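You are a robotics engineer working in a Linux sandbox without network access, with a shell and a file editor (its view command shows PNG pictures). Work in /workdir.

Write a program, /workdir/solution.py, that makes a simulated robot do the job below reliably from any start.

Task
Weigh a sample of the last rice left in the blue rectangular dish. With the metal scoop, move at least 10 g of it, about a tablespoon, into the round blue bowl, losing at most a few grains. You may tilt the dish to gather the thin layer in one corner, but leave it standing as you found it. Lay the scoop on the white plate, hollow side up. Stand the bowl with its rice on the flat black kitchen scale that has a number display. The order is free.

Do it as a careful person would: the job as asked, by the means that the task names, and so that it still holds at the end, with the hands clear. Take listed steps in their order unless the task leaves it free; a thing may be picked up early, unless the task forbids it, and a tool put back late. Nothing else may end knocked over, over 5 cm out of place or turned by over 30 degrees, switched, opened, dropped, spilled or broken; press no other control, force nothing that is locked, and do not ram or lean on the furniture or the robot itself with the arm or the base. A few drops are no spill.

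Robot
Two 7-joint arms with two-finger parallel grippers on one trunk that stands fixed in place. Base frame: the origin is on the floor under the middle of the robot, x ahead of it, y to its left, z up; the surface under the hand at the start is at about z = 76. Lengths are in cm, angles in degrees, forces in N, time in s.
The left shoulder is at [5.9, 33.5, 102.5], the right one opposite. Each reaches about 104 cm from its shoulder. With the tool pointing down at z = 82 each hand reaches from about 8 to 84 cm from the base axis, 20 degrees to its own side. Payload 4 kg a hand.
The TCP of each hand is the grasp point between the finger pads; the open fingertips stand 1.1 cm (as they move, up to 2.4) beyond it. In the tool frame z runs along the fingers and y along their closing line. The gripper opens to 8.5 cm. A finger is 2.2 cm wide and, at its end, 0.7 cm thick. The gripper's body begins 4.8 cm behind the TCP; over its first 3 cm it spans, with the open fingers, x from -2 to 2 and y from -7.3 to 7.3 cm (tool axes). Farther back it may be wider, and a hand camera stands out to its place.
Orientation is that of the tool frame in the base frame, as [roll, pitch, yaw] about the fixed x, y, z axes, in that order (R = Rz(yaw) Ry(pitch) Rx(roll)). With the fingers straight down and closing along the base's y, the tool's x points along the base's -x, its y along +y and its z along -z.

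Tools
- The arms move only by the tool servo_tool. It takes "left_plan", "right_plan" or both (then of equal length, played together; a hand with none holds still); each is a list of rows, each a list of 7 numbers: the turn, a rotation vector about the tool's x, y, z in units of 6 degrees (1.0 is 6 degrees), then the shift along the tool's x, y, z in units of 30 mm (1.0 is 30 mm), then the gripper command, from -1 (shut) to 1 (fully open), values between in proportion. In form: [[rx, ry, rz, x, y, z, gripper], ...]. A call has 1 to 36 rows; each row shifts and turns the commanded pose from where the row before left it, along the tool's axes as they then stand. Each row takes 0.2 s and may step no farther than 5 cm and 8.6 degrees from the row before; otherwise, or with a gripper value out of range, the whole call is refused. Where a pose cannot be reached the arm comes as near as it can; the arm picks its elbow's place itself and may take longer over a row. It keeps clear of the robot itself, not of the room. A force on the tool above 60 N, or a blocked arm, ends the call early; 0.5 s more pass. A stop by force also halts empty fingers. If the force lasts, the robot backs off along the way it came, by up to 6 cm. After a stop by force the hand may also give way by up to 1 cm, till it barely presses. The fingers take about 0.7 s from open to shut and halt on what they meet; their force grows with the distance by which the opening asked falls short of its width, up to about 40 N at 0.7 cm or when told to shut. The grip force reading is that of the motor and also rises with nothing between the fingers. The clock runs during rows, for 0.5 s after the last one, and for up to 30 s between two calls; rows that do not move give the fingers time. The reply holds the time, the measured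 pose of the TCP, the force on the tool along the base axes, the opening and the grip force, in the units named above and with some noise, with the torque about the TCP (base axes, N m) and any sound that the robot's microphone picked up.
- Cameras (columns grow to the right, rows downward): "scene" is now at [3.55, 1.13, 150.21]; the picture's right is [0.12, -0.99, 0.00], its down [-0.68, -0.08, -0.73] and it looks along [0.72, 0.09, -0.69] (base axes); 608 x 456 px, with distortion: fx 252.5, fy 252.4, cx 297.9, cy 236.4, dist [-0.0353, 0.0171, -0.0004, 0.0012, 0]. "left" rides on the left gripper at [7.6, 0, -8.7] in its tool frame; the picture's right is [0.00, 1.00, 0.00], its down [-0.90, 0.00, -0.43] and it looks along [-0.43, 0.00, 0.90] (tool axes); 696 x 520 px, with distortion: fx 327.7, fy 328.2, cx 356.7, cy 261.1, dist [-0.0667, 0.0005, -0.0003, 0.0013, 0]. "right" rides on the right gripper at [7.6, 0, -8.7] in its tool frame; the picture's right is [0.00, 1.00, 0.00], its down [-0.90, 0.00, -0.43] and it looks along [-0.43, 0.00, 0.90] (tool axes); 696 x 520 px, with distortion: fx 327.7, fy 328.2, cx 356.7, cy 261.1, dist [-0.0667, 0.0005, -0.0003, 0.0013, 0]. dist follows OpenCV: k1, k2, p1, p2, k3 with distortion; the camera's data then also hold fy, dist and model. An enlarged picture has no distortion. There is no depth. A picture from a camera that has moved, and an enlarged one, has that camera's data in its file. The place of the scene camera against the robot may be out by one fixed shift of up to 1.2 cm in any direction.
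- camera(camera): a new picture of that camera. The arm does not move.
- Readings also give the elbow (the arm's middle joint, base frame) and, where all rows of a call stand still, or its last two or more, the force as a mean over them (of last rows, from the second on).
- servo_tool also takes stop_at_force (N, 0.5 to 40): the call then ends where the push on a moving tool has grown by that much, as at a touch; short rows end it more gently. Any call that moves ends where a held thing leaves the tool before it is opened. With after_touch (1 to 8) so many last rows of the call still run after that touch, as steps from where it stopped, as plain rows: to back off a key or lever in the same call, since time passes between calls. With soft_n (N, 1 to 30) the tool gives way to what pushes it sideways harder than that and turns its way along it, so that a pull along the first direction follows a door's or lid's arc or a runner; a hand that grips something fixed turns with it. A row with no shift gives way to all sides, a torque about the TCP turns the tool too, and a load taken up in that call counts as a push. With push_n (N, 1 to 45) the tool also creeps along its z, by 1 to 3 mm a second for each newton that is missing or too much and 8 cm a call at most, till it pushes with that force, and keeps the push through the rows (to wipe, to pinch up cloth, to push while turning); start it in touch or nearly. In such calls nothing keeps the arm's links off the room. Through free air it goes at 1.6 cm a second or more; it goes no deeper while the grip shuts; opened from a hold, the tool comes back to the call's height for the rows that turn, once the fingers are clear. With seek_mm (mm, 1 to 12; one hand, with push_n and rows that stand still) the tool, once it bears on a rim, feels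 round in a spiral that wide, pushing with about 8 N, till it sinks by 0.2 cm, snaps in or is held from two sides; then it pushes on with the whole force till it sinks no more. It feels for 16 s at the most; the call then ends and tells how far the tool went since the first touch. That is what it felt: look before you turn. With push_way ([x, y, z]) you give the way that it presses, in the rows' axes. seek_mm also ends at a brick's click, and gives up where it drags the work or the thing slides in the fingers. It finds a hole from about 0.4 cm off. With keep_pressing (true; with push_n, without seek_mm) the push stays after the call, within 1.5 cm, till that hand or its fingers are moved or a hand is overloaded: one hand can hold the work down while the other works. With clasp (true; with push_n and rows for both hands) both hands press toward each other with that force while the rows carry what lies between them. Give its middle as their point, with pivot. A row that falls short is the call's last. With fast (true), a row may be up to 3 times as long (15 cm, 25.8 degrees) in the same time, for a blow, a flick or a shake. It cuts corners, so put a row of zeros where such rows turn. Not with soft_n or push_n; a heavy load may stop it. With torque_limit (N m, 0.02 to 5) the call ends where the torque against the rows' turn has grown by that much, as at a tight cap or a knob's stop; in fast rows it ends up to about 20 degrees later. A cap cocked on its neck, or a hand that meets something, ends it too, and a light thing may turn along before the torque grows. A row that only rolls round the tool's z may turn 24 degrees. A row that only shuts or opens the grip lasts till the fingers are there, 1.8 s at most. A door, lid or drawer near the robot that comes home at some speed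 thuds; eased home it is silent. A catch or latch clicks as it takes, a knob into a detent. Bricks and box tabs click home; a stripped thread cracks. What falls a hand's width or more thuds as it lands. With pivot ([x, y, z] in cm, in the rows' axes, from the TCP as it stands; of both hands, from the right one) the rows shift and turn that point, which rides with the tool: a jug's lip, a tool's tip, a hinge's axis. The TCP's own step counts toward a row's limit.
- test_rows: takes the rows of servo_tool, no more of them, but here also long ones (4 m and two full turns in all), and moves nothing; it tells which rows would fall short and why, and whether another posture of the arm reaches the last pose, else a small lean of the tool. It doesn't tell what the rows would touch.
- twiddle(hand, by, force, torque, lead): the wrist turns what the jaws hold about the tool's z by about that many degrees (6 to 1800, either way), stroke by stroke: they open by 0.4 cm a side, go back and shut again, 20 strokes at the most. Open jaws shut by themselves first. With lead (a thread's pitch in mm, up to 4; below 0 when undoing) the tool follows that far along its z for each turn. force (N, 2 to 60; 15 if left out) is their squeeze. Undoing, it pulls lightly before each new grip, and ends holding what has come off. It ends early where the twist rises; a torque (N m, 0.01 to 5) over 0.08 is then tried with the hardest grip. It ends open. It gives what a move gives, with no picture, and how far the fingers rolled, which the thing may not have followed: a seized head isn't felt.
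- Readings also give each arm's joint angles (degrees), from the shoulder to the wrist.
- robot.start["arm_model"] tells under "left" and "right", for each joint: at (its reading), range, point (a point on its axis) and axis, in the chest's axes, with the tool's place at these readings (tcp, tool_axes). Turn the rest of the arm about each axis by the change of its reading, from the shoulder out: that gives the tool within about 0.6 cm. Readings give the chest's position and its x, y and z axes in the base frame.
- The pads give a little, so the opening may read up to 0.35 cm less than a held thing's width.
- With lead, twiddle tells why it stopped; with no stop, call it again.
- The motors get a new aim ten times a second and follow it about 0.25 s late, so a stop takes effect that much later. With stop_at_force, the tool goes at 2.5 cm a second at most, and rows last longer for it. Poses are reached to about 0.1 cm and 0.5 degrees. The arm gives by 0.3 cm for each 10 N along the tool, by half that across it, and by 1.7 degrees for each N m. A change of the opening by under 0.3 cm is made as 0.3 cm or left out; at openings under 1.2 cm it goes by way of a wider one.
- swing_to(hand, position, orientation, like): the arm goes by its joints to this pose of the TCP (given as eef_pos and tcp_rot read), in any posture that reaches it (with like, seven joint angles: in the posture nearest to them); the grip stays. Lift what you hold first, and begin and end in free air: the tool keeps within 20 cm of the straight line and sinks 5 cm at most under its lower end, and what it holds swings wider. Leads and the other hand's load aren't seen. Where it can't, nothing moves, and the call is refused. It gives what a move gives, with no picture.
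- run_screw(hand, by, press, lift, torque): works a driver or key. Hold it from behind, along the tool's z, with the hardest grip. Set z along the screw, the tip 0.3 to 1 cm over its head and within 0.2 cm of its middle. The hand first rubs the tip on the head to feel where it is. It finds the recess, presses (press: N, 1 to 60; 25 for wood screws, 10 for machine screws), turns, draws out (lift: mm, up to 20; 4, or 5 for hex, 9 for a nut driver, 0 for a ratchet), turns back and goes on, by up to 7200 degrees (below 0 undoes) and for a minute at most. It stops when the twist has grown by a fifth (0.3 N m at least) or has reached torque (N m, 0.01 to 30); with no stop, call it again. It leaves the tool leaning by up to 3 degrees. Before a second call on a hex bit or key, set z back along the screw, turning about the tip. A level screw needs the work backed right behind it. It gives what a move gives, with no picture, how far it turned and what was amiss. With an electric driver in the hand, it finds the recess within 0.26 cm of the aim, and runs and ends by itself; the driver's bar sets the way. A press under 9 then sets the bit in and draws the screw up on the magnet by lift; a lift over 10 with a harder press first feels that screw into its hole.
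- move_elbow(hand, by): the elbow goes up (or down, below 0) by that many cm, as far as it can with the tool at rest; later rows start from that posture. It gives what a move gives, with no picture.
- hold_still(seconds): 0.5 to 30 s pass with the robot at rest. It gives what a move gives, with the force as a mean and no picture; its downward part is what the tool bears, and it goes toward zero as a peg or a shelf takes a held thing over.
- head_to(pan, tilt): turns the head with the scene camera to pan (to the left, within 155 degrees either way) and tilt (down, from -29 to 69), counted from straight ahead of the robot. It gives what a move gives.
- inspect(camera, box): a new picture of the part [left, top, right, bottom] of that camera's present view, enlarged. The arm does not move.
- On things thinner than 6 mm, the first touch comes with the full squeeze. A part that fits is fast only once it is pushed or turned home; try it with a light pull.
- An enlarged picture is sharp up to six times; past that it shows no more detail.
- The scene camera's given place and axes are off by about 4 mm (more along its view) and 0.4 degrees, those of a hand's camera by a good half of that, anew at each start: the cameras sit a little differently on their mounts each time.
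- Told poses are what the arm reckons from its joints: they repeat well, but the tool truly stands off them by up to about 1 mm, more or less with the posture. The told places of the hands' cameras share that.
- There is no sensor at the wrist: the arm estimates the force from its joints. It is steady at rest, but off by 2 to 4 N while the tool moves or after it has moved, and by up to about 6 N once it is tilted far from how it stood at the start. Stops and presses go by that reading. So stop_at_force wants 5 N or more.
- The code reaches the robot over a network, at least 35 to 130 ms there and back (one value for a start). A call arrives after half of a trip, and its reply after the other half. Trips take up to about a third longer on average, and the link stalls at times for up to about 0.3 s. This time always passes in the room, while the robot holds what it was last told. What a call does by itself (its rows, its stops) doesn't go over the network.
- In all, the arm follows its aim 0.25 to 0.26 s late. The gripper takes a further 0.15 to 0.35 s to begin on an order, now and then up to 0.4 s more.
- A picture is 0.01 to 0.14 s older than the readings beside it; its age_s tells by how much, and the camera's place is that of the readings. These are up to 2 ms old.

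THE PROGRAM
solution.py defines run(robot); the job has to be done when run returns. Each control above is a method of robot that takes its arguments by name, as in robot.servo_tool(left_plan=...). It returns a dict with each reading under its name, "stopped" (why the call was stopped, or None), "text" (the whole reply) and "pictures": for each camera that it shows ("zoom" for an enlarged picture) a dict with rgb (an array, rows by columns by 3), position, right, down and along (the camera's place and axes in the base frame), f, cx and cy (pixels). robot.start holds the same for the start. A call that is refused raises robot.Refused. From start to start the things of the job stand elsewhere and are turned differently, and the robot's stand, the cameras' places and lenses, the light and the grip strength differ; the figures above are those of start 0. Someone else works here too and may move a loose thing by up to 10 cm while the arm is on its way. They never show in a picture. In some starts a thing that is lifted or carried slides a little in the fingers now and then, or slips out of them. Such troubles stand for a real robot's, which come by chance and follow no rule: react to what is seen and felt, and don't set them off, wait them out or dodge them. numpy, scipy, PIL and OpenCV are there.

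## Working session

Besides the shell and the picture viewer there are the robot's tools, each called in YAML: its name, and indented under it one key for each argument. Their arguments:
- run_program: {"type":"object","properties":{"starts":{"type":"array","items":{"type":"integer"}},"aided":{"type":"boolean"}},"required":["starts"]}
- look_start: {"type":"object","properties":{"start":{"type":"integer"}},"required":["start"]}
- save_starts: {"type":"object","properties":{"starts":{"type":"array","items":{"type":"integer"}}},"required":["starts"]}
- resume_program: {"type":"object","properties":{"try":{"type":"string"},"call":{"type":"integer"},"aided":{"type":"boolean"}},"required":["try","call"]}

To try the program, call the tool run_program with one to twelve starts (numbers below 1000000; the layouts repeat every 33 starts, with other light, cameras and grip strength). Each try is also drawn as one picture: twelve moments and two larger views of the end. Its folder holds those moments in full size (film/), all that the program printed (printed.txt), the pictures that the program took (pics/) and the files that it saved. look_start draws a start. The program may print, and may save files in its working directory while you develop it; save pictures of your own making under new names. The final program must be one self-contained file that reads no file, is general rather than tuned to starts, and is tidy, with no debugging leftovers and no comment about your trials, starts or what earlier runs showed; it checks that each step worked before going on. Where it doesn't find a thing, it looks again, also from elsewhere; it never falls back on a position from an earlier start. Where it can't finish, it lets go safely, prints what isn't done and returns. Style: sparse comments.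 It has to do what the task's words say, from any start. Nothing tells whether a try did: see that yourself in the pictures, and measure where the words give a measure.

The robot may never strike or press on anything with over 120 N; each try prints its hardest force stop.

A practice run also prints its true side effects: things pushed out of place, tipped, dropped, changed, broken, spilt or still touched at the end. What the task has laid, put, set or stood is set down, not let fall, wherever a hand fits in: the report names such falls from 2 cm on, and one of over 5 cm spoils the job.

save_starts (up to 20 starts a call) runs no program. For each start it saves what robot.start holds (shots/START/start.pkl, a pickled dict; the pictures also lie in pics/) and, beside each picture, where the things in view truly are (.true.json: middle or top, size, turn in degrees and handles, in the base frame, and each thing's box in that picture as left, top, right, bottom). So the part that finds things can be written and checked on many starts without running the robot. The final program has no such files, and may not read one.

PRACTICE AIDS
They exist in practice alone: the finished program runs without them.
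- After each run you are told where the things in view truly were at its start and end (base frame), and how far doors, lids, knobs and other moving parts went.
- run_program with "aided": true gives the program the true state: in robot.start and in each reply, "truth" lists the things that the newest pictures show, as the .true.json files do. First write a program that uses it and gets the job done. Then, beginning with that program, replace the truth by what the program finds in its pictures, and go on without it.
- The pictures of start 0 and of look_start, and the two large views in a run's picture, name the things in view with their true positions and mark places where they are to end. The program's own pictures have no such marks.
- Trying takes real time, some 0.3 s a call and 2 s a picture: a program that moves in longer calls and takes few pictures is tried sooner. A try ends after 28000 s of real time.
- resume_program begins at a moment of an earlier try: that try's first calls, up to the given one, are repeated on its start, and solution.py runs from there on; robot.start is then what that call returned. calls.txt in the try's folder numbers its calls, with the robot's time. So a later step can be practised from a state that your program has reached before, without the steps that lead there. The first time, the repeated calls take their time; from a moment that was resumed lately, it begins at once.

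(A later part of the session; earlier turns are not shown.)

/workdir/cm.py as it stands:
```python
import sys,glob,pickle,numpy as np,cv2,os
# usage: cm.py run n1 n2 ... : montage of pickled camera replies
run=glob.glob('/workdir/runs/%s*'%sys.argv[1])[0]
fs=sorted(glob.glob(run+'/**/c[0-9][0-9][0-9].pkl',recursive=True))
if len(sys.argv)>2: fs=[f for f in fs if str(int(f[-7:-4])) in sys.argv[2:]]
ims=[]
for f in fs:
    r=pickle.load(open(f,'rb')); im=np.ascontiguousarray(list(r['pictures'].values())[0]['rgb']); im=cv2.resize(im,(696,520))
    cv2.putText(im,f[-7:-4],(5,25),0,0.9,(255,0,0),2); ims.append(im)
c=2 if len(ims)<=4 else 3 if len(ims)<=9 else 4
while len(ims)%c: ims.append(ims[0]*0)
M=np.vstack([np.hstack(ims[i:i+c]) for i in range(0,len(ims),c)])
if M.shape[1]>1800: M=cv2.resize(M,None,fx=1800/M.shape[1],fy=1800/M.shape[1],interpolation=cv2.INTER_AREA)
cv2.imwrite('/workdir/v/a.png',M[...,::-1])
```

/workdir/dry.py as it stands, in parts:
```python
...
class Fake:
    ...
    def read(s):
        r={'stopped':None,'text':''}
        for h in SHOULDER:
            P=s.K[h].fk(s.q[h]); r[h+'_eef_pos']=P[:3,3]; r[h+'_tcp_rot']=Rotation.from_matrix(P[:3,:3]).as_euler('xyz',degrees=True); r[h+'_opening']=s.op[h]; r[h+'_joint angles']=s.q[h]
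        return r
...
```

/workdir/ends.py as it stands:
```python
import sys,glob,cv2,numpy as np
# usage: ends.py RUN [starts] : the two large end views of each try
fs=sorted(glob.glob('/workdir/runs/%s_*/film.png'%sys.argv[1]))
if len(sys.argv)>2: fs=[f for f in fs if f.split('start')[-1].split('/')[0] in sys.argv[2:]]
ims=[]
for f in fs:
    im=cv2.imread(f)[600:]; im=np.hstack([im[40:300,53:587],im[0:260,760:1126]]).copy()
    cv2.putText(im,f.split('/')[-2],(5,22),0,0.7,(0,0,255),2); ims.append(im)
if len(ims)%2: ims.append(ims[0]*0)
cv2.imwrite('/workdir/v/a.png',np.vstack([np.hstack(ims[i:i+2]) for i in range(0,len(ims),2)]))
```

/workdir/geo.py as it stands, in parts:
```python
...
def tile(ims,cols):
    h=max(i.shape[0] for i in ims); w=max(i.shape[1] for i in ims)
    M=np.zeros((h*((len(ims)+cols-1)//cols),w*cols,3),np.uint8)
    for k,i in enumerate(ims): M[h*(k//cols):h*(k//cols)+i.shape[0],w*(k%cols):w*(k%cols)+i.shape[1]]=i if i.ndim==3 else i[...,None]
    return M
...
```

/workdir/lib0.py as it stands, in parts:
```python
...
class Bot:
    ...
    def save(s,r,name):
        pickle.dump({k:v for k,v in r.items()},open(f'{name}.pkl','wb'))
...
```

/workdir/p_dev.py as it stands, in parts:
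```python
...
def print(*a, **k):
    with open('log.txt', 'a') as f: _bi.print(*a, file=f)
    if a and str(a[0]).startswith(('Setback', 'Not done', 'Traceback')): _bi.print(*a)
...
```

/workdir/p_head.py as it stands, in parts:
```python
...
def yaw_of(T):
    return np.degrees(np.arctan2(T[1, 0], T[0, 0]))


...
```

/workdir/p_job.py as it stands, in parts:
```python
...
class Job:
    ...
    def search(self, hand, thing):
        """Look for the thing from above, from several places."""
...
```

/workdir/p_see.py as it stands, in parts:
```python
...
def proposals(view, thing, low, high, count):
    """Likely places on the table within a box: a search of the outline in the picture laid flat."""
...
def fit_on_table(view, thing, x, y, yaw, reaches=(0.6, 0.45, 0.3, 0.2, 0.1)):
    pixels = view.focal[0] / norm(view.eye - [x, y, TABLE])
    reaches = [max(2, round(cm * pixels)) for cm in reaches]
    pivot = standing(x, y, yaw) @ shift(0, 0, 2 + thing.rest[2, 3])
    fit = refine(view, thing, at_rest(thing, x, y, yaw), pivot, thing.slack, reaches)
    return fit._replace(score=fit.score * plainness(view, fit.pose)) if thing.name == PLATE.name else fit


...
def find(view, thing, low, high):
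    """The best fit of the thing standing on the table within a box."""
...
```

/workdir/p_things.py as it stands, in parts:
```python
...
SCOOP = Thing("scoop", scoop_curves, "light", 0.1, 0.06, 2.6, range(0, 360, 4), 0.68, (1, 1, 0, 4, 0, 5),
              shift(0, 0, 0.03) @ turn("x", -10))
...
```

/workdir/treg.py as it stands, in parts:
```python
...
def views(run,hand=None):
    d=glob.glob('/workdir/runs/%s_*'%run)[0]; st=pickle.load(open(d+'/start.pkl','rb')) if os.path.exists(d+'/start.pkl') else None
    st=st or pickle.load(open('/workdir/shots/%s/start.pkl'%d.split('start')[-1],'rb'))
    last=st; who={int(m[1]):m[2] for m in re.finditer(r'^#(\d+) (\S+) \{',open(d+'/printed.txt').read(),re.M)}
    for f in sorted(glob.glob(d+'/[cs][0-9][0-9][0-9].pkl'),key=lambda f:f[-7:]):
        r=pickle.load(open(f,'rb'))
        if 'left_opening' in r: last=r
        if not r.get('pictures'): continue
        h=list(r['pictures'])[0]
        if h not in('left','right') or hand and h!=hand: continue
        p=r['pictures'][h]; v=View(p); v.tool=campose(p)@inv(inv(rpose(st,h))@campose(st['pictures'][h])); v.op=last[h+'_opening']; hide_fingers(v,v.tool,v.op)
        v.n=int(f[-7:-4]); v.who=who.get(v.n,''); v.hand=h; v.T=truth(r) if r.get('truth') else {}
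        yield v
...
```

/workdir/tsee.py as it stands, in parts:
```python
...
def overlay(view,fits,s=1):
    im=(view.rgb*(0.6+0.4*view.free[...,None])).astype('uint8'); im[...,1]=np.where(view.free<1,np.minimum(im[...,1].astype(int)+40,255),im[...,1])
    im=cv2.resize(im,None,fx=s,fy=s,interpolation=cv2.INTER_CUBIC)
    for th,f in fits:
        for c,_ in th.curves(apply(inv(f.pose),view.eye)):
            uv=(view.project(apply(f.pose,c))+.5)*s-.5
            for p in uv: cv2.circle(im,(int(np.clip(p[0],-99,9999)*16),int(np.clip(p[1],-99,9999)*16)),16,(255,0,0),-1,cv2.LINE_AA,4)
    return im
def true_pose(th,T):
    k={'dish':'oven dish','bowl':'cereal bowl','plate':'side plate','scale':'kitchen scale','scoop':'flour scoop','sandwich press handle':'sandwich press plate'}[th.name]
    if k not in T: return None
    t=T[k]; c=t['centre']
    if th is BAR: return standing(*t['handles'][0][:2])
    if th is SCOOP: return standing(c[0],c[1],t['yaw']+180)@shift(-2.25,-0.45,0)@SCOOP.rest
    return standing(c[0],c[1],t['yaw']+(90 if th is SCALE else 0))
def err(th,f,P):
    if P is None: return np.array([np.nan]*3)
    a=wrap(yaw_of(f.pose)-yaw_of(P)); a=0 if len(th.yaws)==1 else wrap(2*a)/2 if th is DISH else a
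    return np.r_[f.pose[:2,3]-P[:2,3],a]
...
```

```bash
cd /workdir && python3 - <<'E'
s=open('treg.py').read()
s=s.replace("d=glob.glob('/workdir/runs/%s_*'%run)[0];","d=(glob.glob('/workdir/runs/%s_*'%run) or glob.glob('/workdir/runs/%s_start%s'%tuple(run.split(':'))))[0];")
s=s.replace("open(d+'/printed.txt').read()","open(d+('/log.txt' if os.path.exists(d+'/log.txt') else '/printed.txt')).read()")
open('treg.py','w').write(s)
s=open('cm.py').read()
s=s.replace("run=glob.glob('/workdir/runs/%s*'%sys.argv[1])[0]","run=glob.glob('/workdir/runs/%s'%(sys.argv[1].replace(':','_start') if ':' in sys.argv[1] else sys.argv[1]+'*'))[0]")
open('cm.py','w').write(s)
E
cat > t4.py <<'E'
from treg import *
ims=[]
for s in (69,83,89,97):
    v=next(views('019:%d'%s,'left'))
    box=(44,v.eye[1]-48),(88,v.eye[1]+48)
    f=find(v,SCOOP,*box); P=true_pose(SCOOP,v.T)
    g=fit_on_table(v,SCOOP,*P[:2,3],yaw_of(P))
    print(s,f.score,g.score,err(SCOOP,g,P),[np.round(p) for p in proposals(v,SCOOP,*box,6)])
    ims.append(overlay(v,[(SCOOP,f),(SCOOP,g)]))
save('v/a.png',tile(ims,2))
E
python3 t4.py
```

```text
69 0.8982476814413098 0.7532629528379382 [ 0.  -0.4 -0. ] [array([ 58.,  21., 356.]), array([58., 20.,  0.]), array([84., -4.,  0.]), array([ 86.,  -3., 176.]), array([ 86.,  -1., 184.]), array([58., 22.,  4.])]
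83 0.7435591924846232 0.6428325830000181 [ 0.  -0.3 -0.1] [array([64., 23.,  4.]), array([ 76.,  -7., 276.]), array([ 76.,  -9., 272.]), array([ 64.,  25., 356.]), array([ 76.,  -6., 276.]), array([ 77.,  -6., 268.])]
89 0.8467802507583875 0.7506140437469421 [ 0.2 -0.2  0.4] [array([ 58.,  21., 356.]), array([81.,  1.,  0.]), array([82.,  1.,  0.]), array([ 86.,  -1., 184.]), array([ 58.,  23., 356.]), array([ 72.,  -8., 272.])]
97 0.7809464138114481 0.8866019991812268 [-0.3  0.1  0.2] [array([ 86.,   5., 184.]), array([ 61.,  38., 240.]), array([ 73., -15.,  92.]), array([ 72., -11., 272.]), array([ 73., -13.,  92.]), array([ 74., -13.,  96.])]
```

View /workdir/v/a.png

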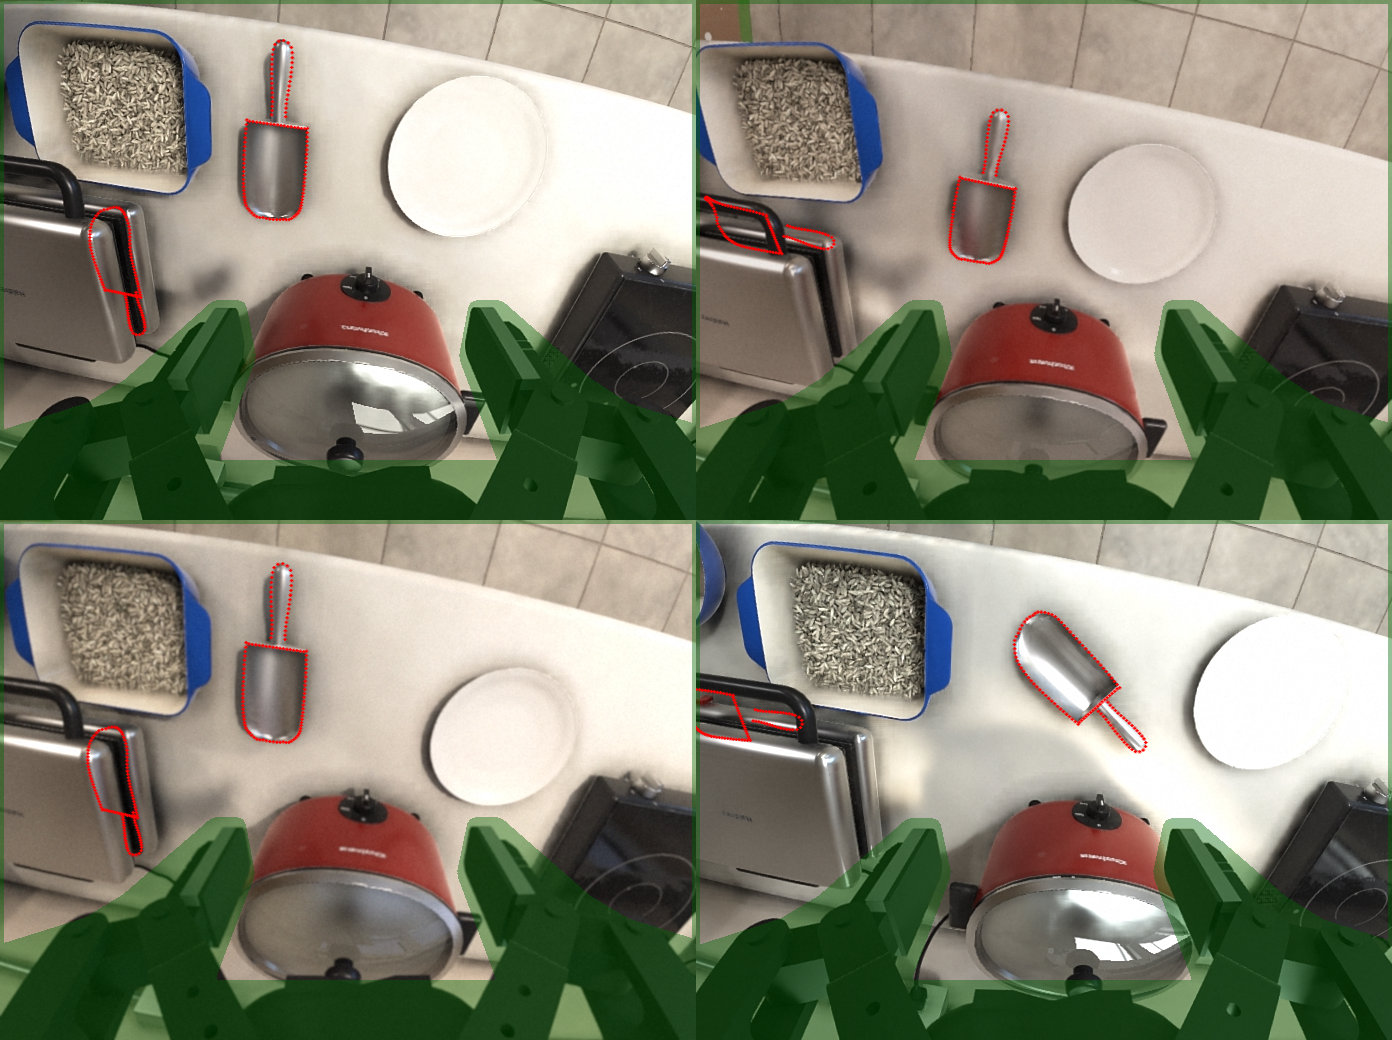

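```bash
cd /workdir && for s in 84 90; do echo == $s; grep -v "TEXT" runs/019_start$s/log.txt | sed -n '17,75p' | cut -c1-210; done
```

```text
== 84
#5 t=14.0 close_on_scoop left rows=36 [65.58, 31.81, 95.14] F [-0.6, 0.3, 0.6] op 4.93 0.2 [24, 50, 56, 61, -40, 85, -103] 
#5 t=14.0 close_on_scoop right rows=36 [50.4, -34.39, 110.41] F [-1.3, -1.0, 1.6] op 8.53 0.1 [-20, 18, 4, 82, -33, 86, 142] 
#6 t=16.0 close_on_scoop left rows=7 [65.83, 31.66, 83.91] F [0.1, -0.6, 0.4] op 4.93 0.2 [27, 60, 60, 70, -51, 76, -137] 
#6 t=16.0 close_on_scoop right rows=7 [50.4, -34.39, 110.4] F [-1.4, -0.9, 1.5] op 8.53 0.0 [-20, 18, 4, 82, -33, 86, 142] 
#7 close_on_scoop {'camera': 'left'}
    find scoop 0.90 seen 0.75 [61.77 33.68] 167 ('err', array([-0.23,  0.18]), -13.0, 0)
    spot scoop True [64.07 33.61]
#8 t=19.1  left rows=4 [65.74, 32.74, 78.67] F [0.6, 0.2, -0.3] op 4.93 0.2 [26, 64, 58, 72, -54, 71, -134] 
#9 t=20.7 close_on_scoop/set_fingers left rows=1 [65.73, 32.74, 78.64] F [0.6, 0.2, 0.6] op 1.77 31.8 [26, 64, 58, 72, -54, 71, -133] 
#10 t=22.0  left rows=4 [65.75, 32.72, 87.67] F [-0.4, 0.4, 0.1] op 0.0 25.8 [26, 57, 61, 67, -48, 79, -137] stopped in row 4 (left hand): the held thing left the tool; the commanded pose is now the measured on
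Setback: a move was stopped (stopped in row 4 (left hand): the held thing left the tool; the commanded pose is now the measured one).
#11 t=22.8 regroup/set_fingers left rows=1 [65.77, 32.69, 87.67] F [-0.3, 0.2, 0.2] op 0.0 25.7 [26, 57, 61, 67, -48, 79, -137] 
#12 t=24.1  left rows=1 [65.69, 32.72, 92.03] F [-0.1, -0.2, 0.1] op 4.87 0.1 [25, 54, 62, 64, -46, 84, -139] 
#13 t=31.4  left rows=33 [54.51, 39.43, 110.3] F [0.2, -0.8, -0.2] op 4.87 0.0 [-7, 14, 11, 82, -17, 72, 104] 
#14 view_from_above {'camera': 'left'}
    find scoop 0.85 seen 1.00 [62.99 32.25] 163 ('err', array([ 0.29, -0.15]), -18.0, 21)
    find scoop 0.89 seen 1.00 [62.76 31.53] 162 ('err', array([ 0.06, -0.87]), -18.0, 21)
    find scoop 0.85 seen 1.00 [62.39 31.41] 159 ('err', array([-0.31, -0.99]), -18.0, 21)
    find scoop 0.84 seen 1.00 [61.79 31.48] 158 ('err', array([-0.91, -0.92]), -18.0, 21)
    find scoop 0.84 seen 1.00 [61.89 31.76] 163 ('err', array([-0.81, -0.64]), -18.0, 21)
    find scoop 0.76 seen 1.00 [62.88 31.25] 160 ('err', array([ 0.18, -1.15]), -18.0, 21)
    spot scoop True [65.27 32.02]
#15 t=40.2 close_on_scoop left rows=32 [67.03, 31.21, 83.75] F [0.5, 0.5, -0.2] op 4.87 0.1 [25, 60, 56, 66, -48, 76, -136] 
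#15 t=40.2 close_on_scoop right rows=32 [50.38, -34.38, 110.4] F [-0.3, -0.7, 0.9] op 8.53 0.0 [-20, 18, 4, 82, -33, 86, 142] 
#16 close_on_scoop {'camera': 'left'}
    find scoop 0.76 seen 0.75 [62.83 32.56] 162 ('err', array([0.13, 0.16]), -18.0, 21)
    spot scoop True [65.17 32.28]
#17 t=43.3  left rows=4 [66.86, 31.32, 78.73] F [-0.5, -0.4, -0.5] op 4.87 0.1 [25, 64, 55, 69, -51, 71, -133] 
#18 t=45.2 close_on_scoop/set_fingers left rows=1 [66.87, 31.21, 78.77] F [-0.7, -0.5, -0.4] op 1.77 31.6 [25, 64, 55, 69, -51, 71, -133] 
#19 t=46.6  left rows=4 [66.83, 31.31, 87.76] F [-0.5, 0.3, -1.9] op 1.77 31.7 [25, 57, 57, 64, -46, 80, -136] 
#20 t=47.6  left rows=2 [61.06, 31.26, 87.83] F [1.0, -1.1, -0.9] op 1.77 31.7 [31, 52, 60, 79, -45, 73, -130] 
#21 t=54.3  left rows=30 [56.16, 36.55, 87.74] F [1.1, 0.3, -1.6] op 1.77 31.6 [8, 35, 17, 91, -8, 53, 30] 
#22 t=55.7  left rows=4 [56.18, 36.48, 80.82] F [0.4, -0.2, -0.9] op 1.77 31.6 [8, 41, 16, 95, -11, 43, 32] 
#23 t=57.1  left rows=4 [56.13, 36.52, 78.84] F [0.7, 0.3, -1.8] op 1.77 31.7 [7, 43, 15, 95, -11, 40, 33] 
#24 t=58.5 put_scoop_down/set_fingers left rows=1 [56.14, 36.54, 78.86] F [0.6, 0.5, -0.4] op 4.93 0.1 [7, 43, 15, 95, -11, 40, 33] 
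#25 t=60.1  left rows=5 [56.1, 36.46, 90.91] F [0.1, -0.7, -1.0] op 4.93 0.0 [9, 32, 17, 89, -7, 58, 29] 
#26 t=64.2 close_on_scoop left rows=12 [55.23, 36.86, 83.58] F [0.9, 1.9, -0.6] op 4.93 0.1 [-70, 77, -75, 135, -34, -42, 104] 
#26 t=64.2 close_on_scoop right rows=12 [50.36, -34.39, 110.36] F [1.1, -0.7, 1.0] op 8.53 0.0 [-20, 17, 4, 83, -33, 86, 142] 
#27 close_on_scoop {'camera': 'left'}
    find scoop 0.64 seen 0.44 [54.21 33.64] 161 ('err', array([-5.99, -1.66]), 159.0, 21)
    spot scoop False 
#28 t=65.7  left rows=2 [55.24, 36.88, 92.01] F [0.5, 0.3, 0.7] op 4.93 0.0 [-73, 60, -82, 132, -51, -30, 105] 
#29 t=69.1  left rows=11 [52.94, 41.31, 110.16] F [-0.3, -0.5, -0.3] op 4.93 0.0 [-42, 22, -38, 74, 3, 80, 88] 
#30 view_from_above {'camera': 'left'}
    find scoop 0.91 seen 1.00 [60.36 34.49] -18 ('err', array([ 0.16, -0.81]), 159.0, 21)
    spot scoop True [58.09 34.77]
#31 t=73.0 close_on_scoop left rows=12 [55.14, 35.85, 83.52] F [0.6, 0.3, 0.8] op 4.93 0.1 [-63, 65, -63, 136, -17, -39, 78] 
#31 t=73.0 close_on_scoop right rows=12 [50.45, -34.37, 110.33] F [-0.3, 0.7, 1.5] op 8.53 0.0 [-20, 18, 4, 83, -33, 86, 142] 
#32 close_on_scoop {'camera': 'left'}
    find scoop 0.75 seen 0.81 [59.68 35.47] -20 ('err', array([-0.52,  0.17]), 159.0, 21)
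    spot scoop True [57.41 35.82]
#33 t=76.1  left rows=4 [54.65, 36.98, 78.73] F [0.6, 0.7, 0.1] op 4.93 0.1 [-65, 74, -58, 135, -9, -38, 82] 
#34 t=78.0 close_on_scoop/set_fingers left rows=1 [54.64, 36.97, 78.72] F [0.0, 0.7, 0.2] op 2.17 30.9 [-66, 74, -58, 135, -9, -38, 82] 
#35 look_past_scoop {'camera': 'left'}
    held 0.88 [ 0.84  0.02 -0.09] [13.7  0.2 -0.3] lip [70.92 31.26 75.91] ('err', array([ 0.18, -0.22, -0.05]), array([ 0.13, -0.21, -0.03]), [60.2, 35.1, 78.1])
    grain 0.0
#36 t=80.1  left rows=5 [54.95, 36.87, 91.78] F [0.0, 0.3, 1.0] op 0.0 25.8 [-71, 48, -69, 133, -25, -19, 75] stopped in row 5 (left hand): the held thing left the tool; the commanded pose is now the measured o
Setback: a move was stopped (stopped in row 5 (left hand): the held thing left the tool; the commanded pose is now the measured one).
#37 t=80.9 regroup/set_fingers left rows=1 [54.96, 36.89, 91.78] F [-0.2, 0.4, 1.0] op 0.0 25.5 [-71, 49, -69, 133, -25, -19, 75] 
== 90
#5 t=11.0 close_on_scoop left rows=9 [60.35, 39.85, 83.81] F [1.2, 1.2, -1.2] op 4.91 0.1 [-9, 43, -3, 81, 3, 54, 163] 
#5 t=11.0 close_on_scoop right rows=9 [50.84, -33.41, 110.33] F [1.7, -0.4, 0.1] op 8.53 0.1 [-19, 18, 4, 83, -33, 85, 141] 
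#6 close_on_scoop {'camera': 'left'}
    find scoop 0.82 seen 0.76 [56.42 38.19] -159 ('err', array([-0.38, -0.21]), 21.0, 0)
    spot scoop True [58.44 39.42]
#7 t=13.9  left rows=4 [60.33, 39.72, 78.63] F [0.8, 0.9, 0.3] op 4.91 0.1 [-11, 48, -7, 83, 6, 48, 161] 
#8 t=15.3 close_on_scoop/set_fingers left rows=1 [60.39, 39.74, 78.74] F [0.3, 1.8, 0.4] op 1.76 42.4 [-11, 48, -7, 83, 6, 48, 161] 
#9 t=16.6  left rows=4 [60.38, 39.73, 87.77] F [0.7, -0.1, -1.9] op 1.76 42.9 [-12, 41, -8, 78, 6, 60, 161] 
#10 t=17.4  left rows=1 [60.42, 39.72, 87.76] F [0.9, 0.0, -1.5] op 1.76 43.1 [-12, 41, -8, 78, 6, 60, 161] 
#11 t=21.9  left rows=19 [52.78, 42.22, 87.81] F [1.0, 1.3, -4.1] op 1.76 42.6 [3, 34, 22, 94, -15, 55, 64] 
#12 t=23.2  left rows=4 [52.83, 42.2, 80.72] F [2.3, 1.8, -1.1] op 1.76 43.4 [1, 40, 19, 98, -18, 44, 66] 
#13 t=24.5  left rows=4 [52.89, 42.26, 78.83] F [2.2, 0.4, 1.0] op 1.76 42.5 [1, 42, 19, 99, -19, 41, 68] 
#14 t=25.9 put_scoop_down/set_fingers left rows=1 [52.8, 42.22, 78.85] F [1.8, 0.6, 1.0] op 4.91 0.0 [1, 42, 19, 99, -19, 41, 68] 
#15 t=27.4  left rows=5 [52.75, 42.23, 90.78] F [2.7, 1.1, -1.7] op 4.89 0.1 [3, 31, 22, 93, -13, 58, 63] 
#16 t=30.4 close_on_scoop left rows=11 [51.97, 42.89, 83.55] F [2.6, 0.7, -0.9] op 4.91 0.1 [-50, 44, -10, 120, -82, 44, 159] 
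#16 t=30.4 close_on_scoop right rows=11 [50.77, -33.39, 110.37] F [1.3, -1.0, -0.8] op 8.53 0.0 [-19, 18, 4, 82, -33, 86, 141] 
#17 close_on_scoop {'camera': 'left'}
    find scoop 0.86 seen 0.85 [56.28 39.75] -40 ('err', array([ 0.28, -0.25]), 141.0, 0)
    spot scoop True [54.23 40.85]
#18 t=33.4  left rows=4 [52.17, 42.97, 78.62] F [1.8, 1.6, -0.3] op 4.91 0.0 [-50, 52, -10, 120, -88, 43, 168] 
#19 t=35.2 close_on_scoop/set_fingers left rows=1 [52.17, 42.97, 78.64] F [1.9, 1.6, -0.3] op 1.97 42.9 [-50, 52, -10, 120, -88, 43, 168] 
#20 look_past_scoop {'camera': 'left'}
    held 0.89 [0.07 0.03 0.34] [-1.5  0.4  0.6] lip [64.65 32.49 76.19] ('err', array([ 0.2 , -0.23,  0.22]), array([ 0.25, -0.12,  0.3 ]), [56.1, 40.1, 78.1])
    grain 0.0
#21 t=37.1  left rows=5 [52.38, 43.06, 91.1] F [1.4, 1.7, -0.4] op 0.0 31.9 [-49, 33, -8, 118, -72, 49, 141] stopped in row 5 (left hand): the held thing left the tool; the commanded pose is now the measured on
Setback: a move was stopped (stopped in row 5 (left hand): the held thing left the tool; the commanded pose is now the measured one).
#22 t=37.8 regroup/set_fingers left rows=1 [52.38, 43.07, 91.1] F [1.2, 1.7, 0.1] op 0.0 32.0 [-49, 33, -8, 118, -72, 49, 142] 
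#23 t=40.4  left rows=9 [51.89, 46.64, 110.25] F [1.9, 2.3, -0.7] op 4.97 0.1 [-23, 22, -1, 68, -9, 88, 103] 
#24 view_from_above {'camera': 'left'}
    find scoop 0.92 seen 1.00 [54.42 40.72] -39 ('err', array([ 0.02, -0.48]), 140.0, 21)
    find scoop 0.95 seen 1.00 [54.82 40.88] -39 ('err', array([ 0.42, -0.32]), 140.0, 21)
    find scoop 0.89 seen 1.00 [54.2  41.09] -39 ('err', array([-0.2 , -0.11]), 140.0, 21)
    find scoop 0.78 seen 1.00 [54.89 40.7 ] -39 ('err', array([ 0.49, -0.5 ]), 140.0, 21)
    find scoop 0.79 seen 1.00 [54.66 41.06] -41 ('err', array([ 0.26, -0.14]), 140.0, 21)
    find scoop 0.86 seen 1.00 [54.38 40.91] -40 ('err', array([-0.02, -0.29]), 140.0, 21)
    spot scoop True [52.39 41.79]
#25 t=44.6 close_on_scoop left rows=10 [50.26, 43.87, 83.54] F [1.7, 1.9, 0.5] op 4.97 0.0 [-56, 44, -14, 122, -80, 43, 161] 
#25 t=44.6 close_on_scoop right rows=10 [50.85, -33.38, 110.37] F [1.9, -0.8, 0.0] op 8.53 0.1 [-19, 18, 4, 82, -33, 86, 141] 
#26 close_on_scoop {'camera': 'left'}
    find scoop 0.71 seen 0.82 [54.69 41.16] -40 ('err', array([ 0.29, -0.04]), 140.0, 21)
    spot scoop True [52.77 42.32]
#27 t=47.5  left rows=4 [50.4, 44.15, 78.62] F [1.2, 0.1, -0.4] op 4.97 0.0 [-56, 52, -13, 120, -83, 41, 168] 
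#28 t=48.9 close_on_scoop/set_fingers left rows=1 [50.39, 44.16, 78.67] F [0.8, 1.0, -0.7] op 1.97 43.0 [-56, 52, -13, 120, -83, 41, 168] 
#29 look_past_scoop {'camera': 'left'}
    held 0.87 [0.12 0.09 0.16] [ 9.4 -0.1 -0.4] lip [63.27 33.93 76.22] ('err', array([ 0.18, -0.28,  0.18]), array([ 0.21, -0.17,  0.16]), [54.4, 41.2, 78.1])
    grain 0.0
#30 t=50.8  left rows=5 [50.7, 44.13, 91.62] F [1.8, -0.2, -3.3] op 1.97 42.7 [-54, 32, -11, 118, -68, 49, 140] 
#31 t=53.5  left rows=9 [58.16, 25.68, 97.8] F [1.2, 1.6, -1.0] op 1.92 42.8 [-11, 38, -7, 71, -22, 80, 94] 
#32 look_past_scoop {'camera': 'left'}
    held 0.90 [-0.08  0.02  0.07] [-2.4  0.2 -0. ] lip [58.23 11.7  88.82] ('err', array([-0.06, -0.28,  0.09]), array([-0.  , -0.24,  0.18]), [58.4, 21.3, 95.2])
    grain 0.6
    find dish 0.74 seen 0.53 [59.16 11.68] 90 ('err', array([ 0.16, -0.32]), 90.0, 0)
    spot dish True [59.14 11.67]
#33 t=55.0  left rows=3 [58.49, 25.15, 91.85] F [0.8, 1.3, -2.1] op 1.92 42.6 [1, 39, -2, 75, -9, 70, 84] 
#34 t=60.0  left rows=22 [58.57, 19.42, 85.94] F [1.8, 2.0, -3.5] op 1.92 42.1 [-18, 52, -19, 81, -31, 62, 109] 
#35 t=61.5  left rows=5 [58.57, 20.12, 93.36] F [2.4, 2.6, -2.2] op 1.92 42.4 [-19, 46, -19, 78, -31, 70, 103] 
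#36 look_past_scoop {'camera': 'left'}
    held 0.91 [-0.03  0.05 -0.03] [-2.9  0.7 -0.2] lip [58.48  4.29 88.43] ('err', array([-0.05, -0.32,  0.19]), array([ 0.09, -0.26,  0.21]), [58.8, 15.3, 92.0])
    grain 6.9
```

```bash
cd /workdir && cat > summ.py <<'E'
import sys,glob,re
for d in sorted(glob.glob('/workdir/runs/%s_*'%sys.argv[1]),key=lambda d:int(d.split('start')[-1])):
    L=open(d+'/log.txt').read().splitlines(); out=[]; n=0
    held=[float(l.split()[1]) for l in L if l.startswith('    held ')]
    gr=[l.split()[1] for l in L if l.startswith('    grain') and float(l.split()[1])>1.5]
    for i,l in enumerate(L):
        m=re.match(r'#(\d+) ',l)
        if m: n=m[1]
        if re.match(r'    spot .* False',l): out.append('#%s %s/%s'%(n,l.split()[1],re.search(r'\d\.\d\d',L[i-1])[0]))
        if 'Setback' in l or 'REFUSED' in l or 'Traceback' in l: out.append('#%s %s'%(n,l[:60]))
        m=re.search(r' F \[(.*?)\]',l)
        if m and max(abs(float(v)) for v in m[1].split(','))>8: out.append('#%s F %s'%(n,m[1]))
        m=re.match(r'    held \S+ \[(.*?)\] \[(.*?)\]',l)
        if m and (max(abs(float(v)) for v in m[1].split())>0.6 or max(abs(float(v)) for v in m[2].split())>6): out.append('#%s slip %s | %s'%(n,' '.join(m[1].split()),' '.join(m[2].split())))
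        if 'heard' in l or 'sound' in l: out.append('#%s SOUND'%n)
    print(d.split('/')[-1],'held min',min(held or [0]),'grain',' '.join(gr),'\n     ','; '.join(out))
E
python3 summ.py 019; python3 ends.py 019 71 72 81 84 88 90 93 96
```

```text
019_start69 held min 0 grain  
      #4 Setback: there is no room to turn the scoop round.; #4 Setback: there is no room to turn the scoop round.; #4 Setback: there is no room to turn the scoop round.; #4 Setback: there is no room to turn the scoop round.; #4 Setback: there is no room to turn the scoop round.; #4 Setback: there is no room to turn the scoop round.; #4 Setback: there is no room to turn the scoop round.; #4 Setback: there is no room to turn the scoop round.; #4 Setback: there is no room to turn the scoop round.; #6 sandwich/0.65
019_start71 held min 0.79 grain 7.2 7.3 7.5 7.4 52.7 
      
019_start72 held min 0.83 grain 9.9 9.8 7.9 7.9 54.0 
      #48 sandwich/0.66
019_start81 held min 0.74 grain 5.6 5.8 7.2 7.8 2.7 3.4 4.4 4.2 51.2 
      #9 slip 0.38 -0.15 -0.25 | 6.5 1.3 1.; #16 slip -0.2 0.04 -0.39 | 2.5 9.1 1.3
019_start83 held min 0 grain  
      #4 Setback: there is no room to turn the scoop round.; #4 Setback: there is no room to turn the scoop round.; #4 Setback: there is no room to turn the scoop round.; #4 Setback: there is no room to turn the scoop round.; #4 Setback: there is no room to turn the scoop round.; #4 Setback: there is no room to turn the scoop round.; #4 Setback: there is no room to turn the scoop round.; #4 Setback: there is no room to turn the scoop round.; #4 Setback: there is no room to turn the scoop round.
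019_start84 held min 0.75 grain 7.7 7.2 7.3 7.4 45.4 
      #10 Setback: a move was stopped (stopped in row 4 (left hand): t; #27 scoop/0.64; #35 slip 0.84 0.02 -0.09 | 13.7 0.2 -0.3; #36 Setback: a move was stopped (stopped in row 5 (left hand): t
019_start88 held min 0.67 grain 2.1 7.5 7.0 7.5 8.1 52.9 
      #12 slip -1.01 -0.15 0.23 | -12. 20. 3.5; #32 slip -0.29 0.33 0.13 | -1.5 7.2 -1.4; #64 sandwich/0.67
019_start89 held min 0 grain  
      #4 Setback: there is no room to turn the scoop round.; #4 Setback: there is no room to turn the scoop round.; #4 Setback: there is no room to turn the scoop round.; #4 Setback: there is no room to turn the scoop round.; #4 Setback: there is no room to turn the scoop round.; #4 Setback: there is no room to turn the scoop round.; #4 Setback: there is no room to turn the scoop round.; #4 Setback: there is no room to turn the scoop round.; #4 Setback: there is no room to turn the scoop round.
019_start90 held min 0.78 grain 6.9 7.0 8.5 9.1 47.8 
      #21 Setback: a move was stopped (stopped in row 5 (left hand): t; #29 slip 0.12 0.09 0.16 | 9.4 -0.1 -0.4; #42 slip -0.68 0.38 0.78 | -7. 3. -1.1; #51 slip 0.49 -0.24 -0.92 | 2.9 -2.5 0.4
019_start93 held min 0.74 grain 1.8 8.2 7.3 11.2 11.3 52.4 
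      #40 slip -0.94 0. -0.17 | 4.4 7.8 0.1
019_start96 held min 0.8 grain 7.2 6.8 7.9 8.0 53.4 
      
019_start97 held min 0 grain  
      #4 Setback: there is no room to turn the scoop round.; #4 Setback: there is no room to turn the scoop round.; #4 Setback: there is no room to turn the scoop round.; #4 Setback: there is no room to turn the scoop round.; #4 Setback: there is no room to turn the scoop round.; #4 Setback: there is no room to turn the scoop round.; #4 Setback: there is no room to turn the scoop round.; #4 Setback: there is no room to turn the scoop round.; #4 Setback: there is no room to turn the scoop round.
```

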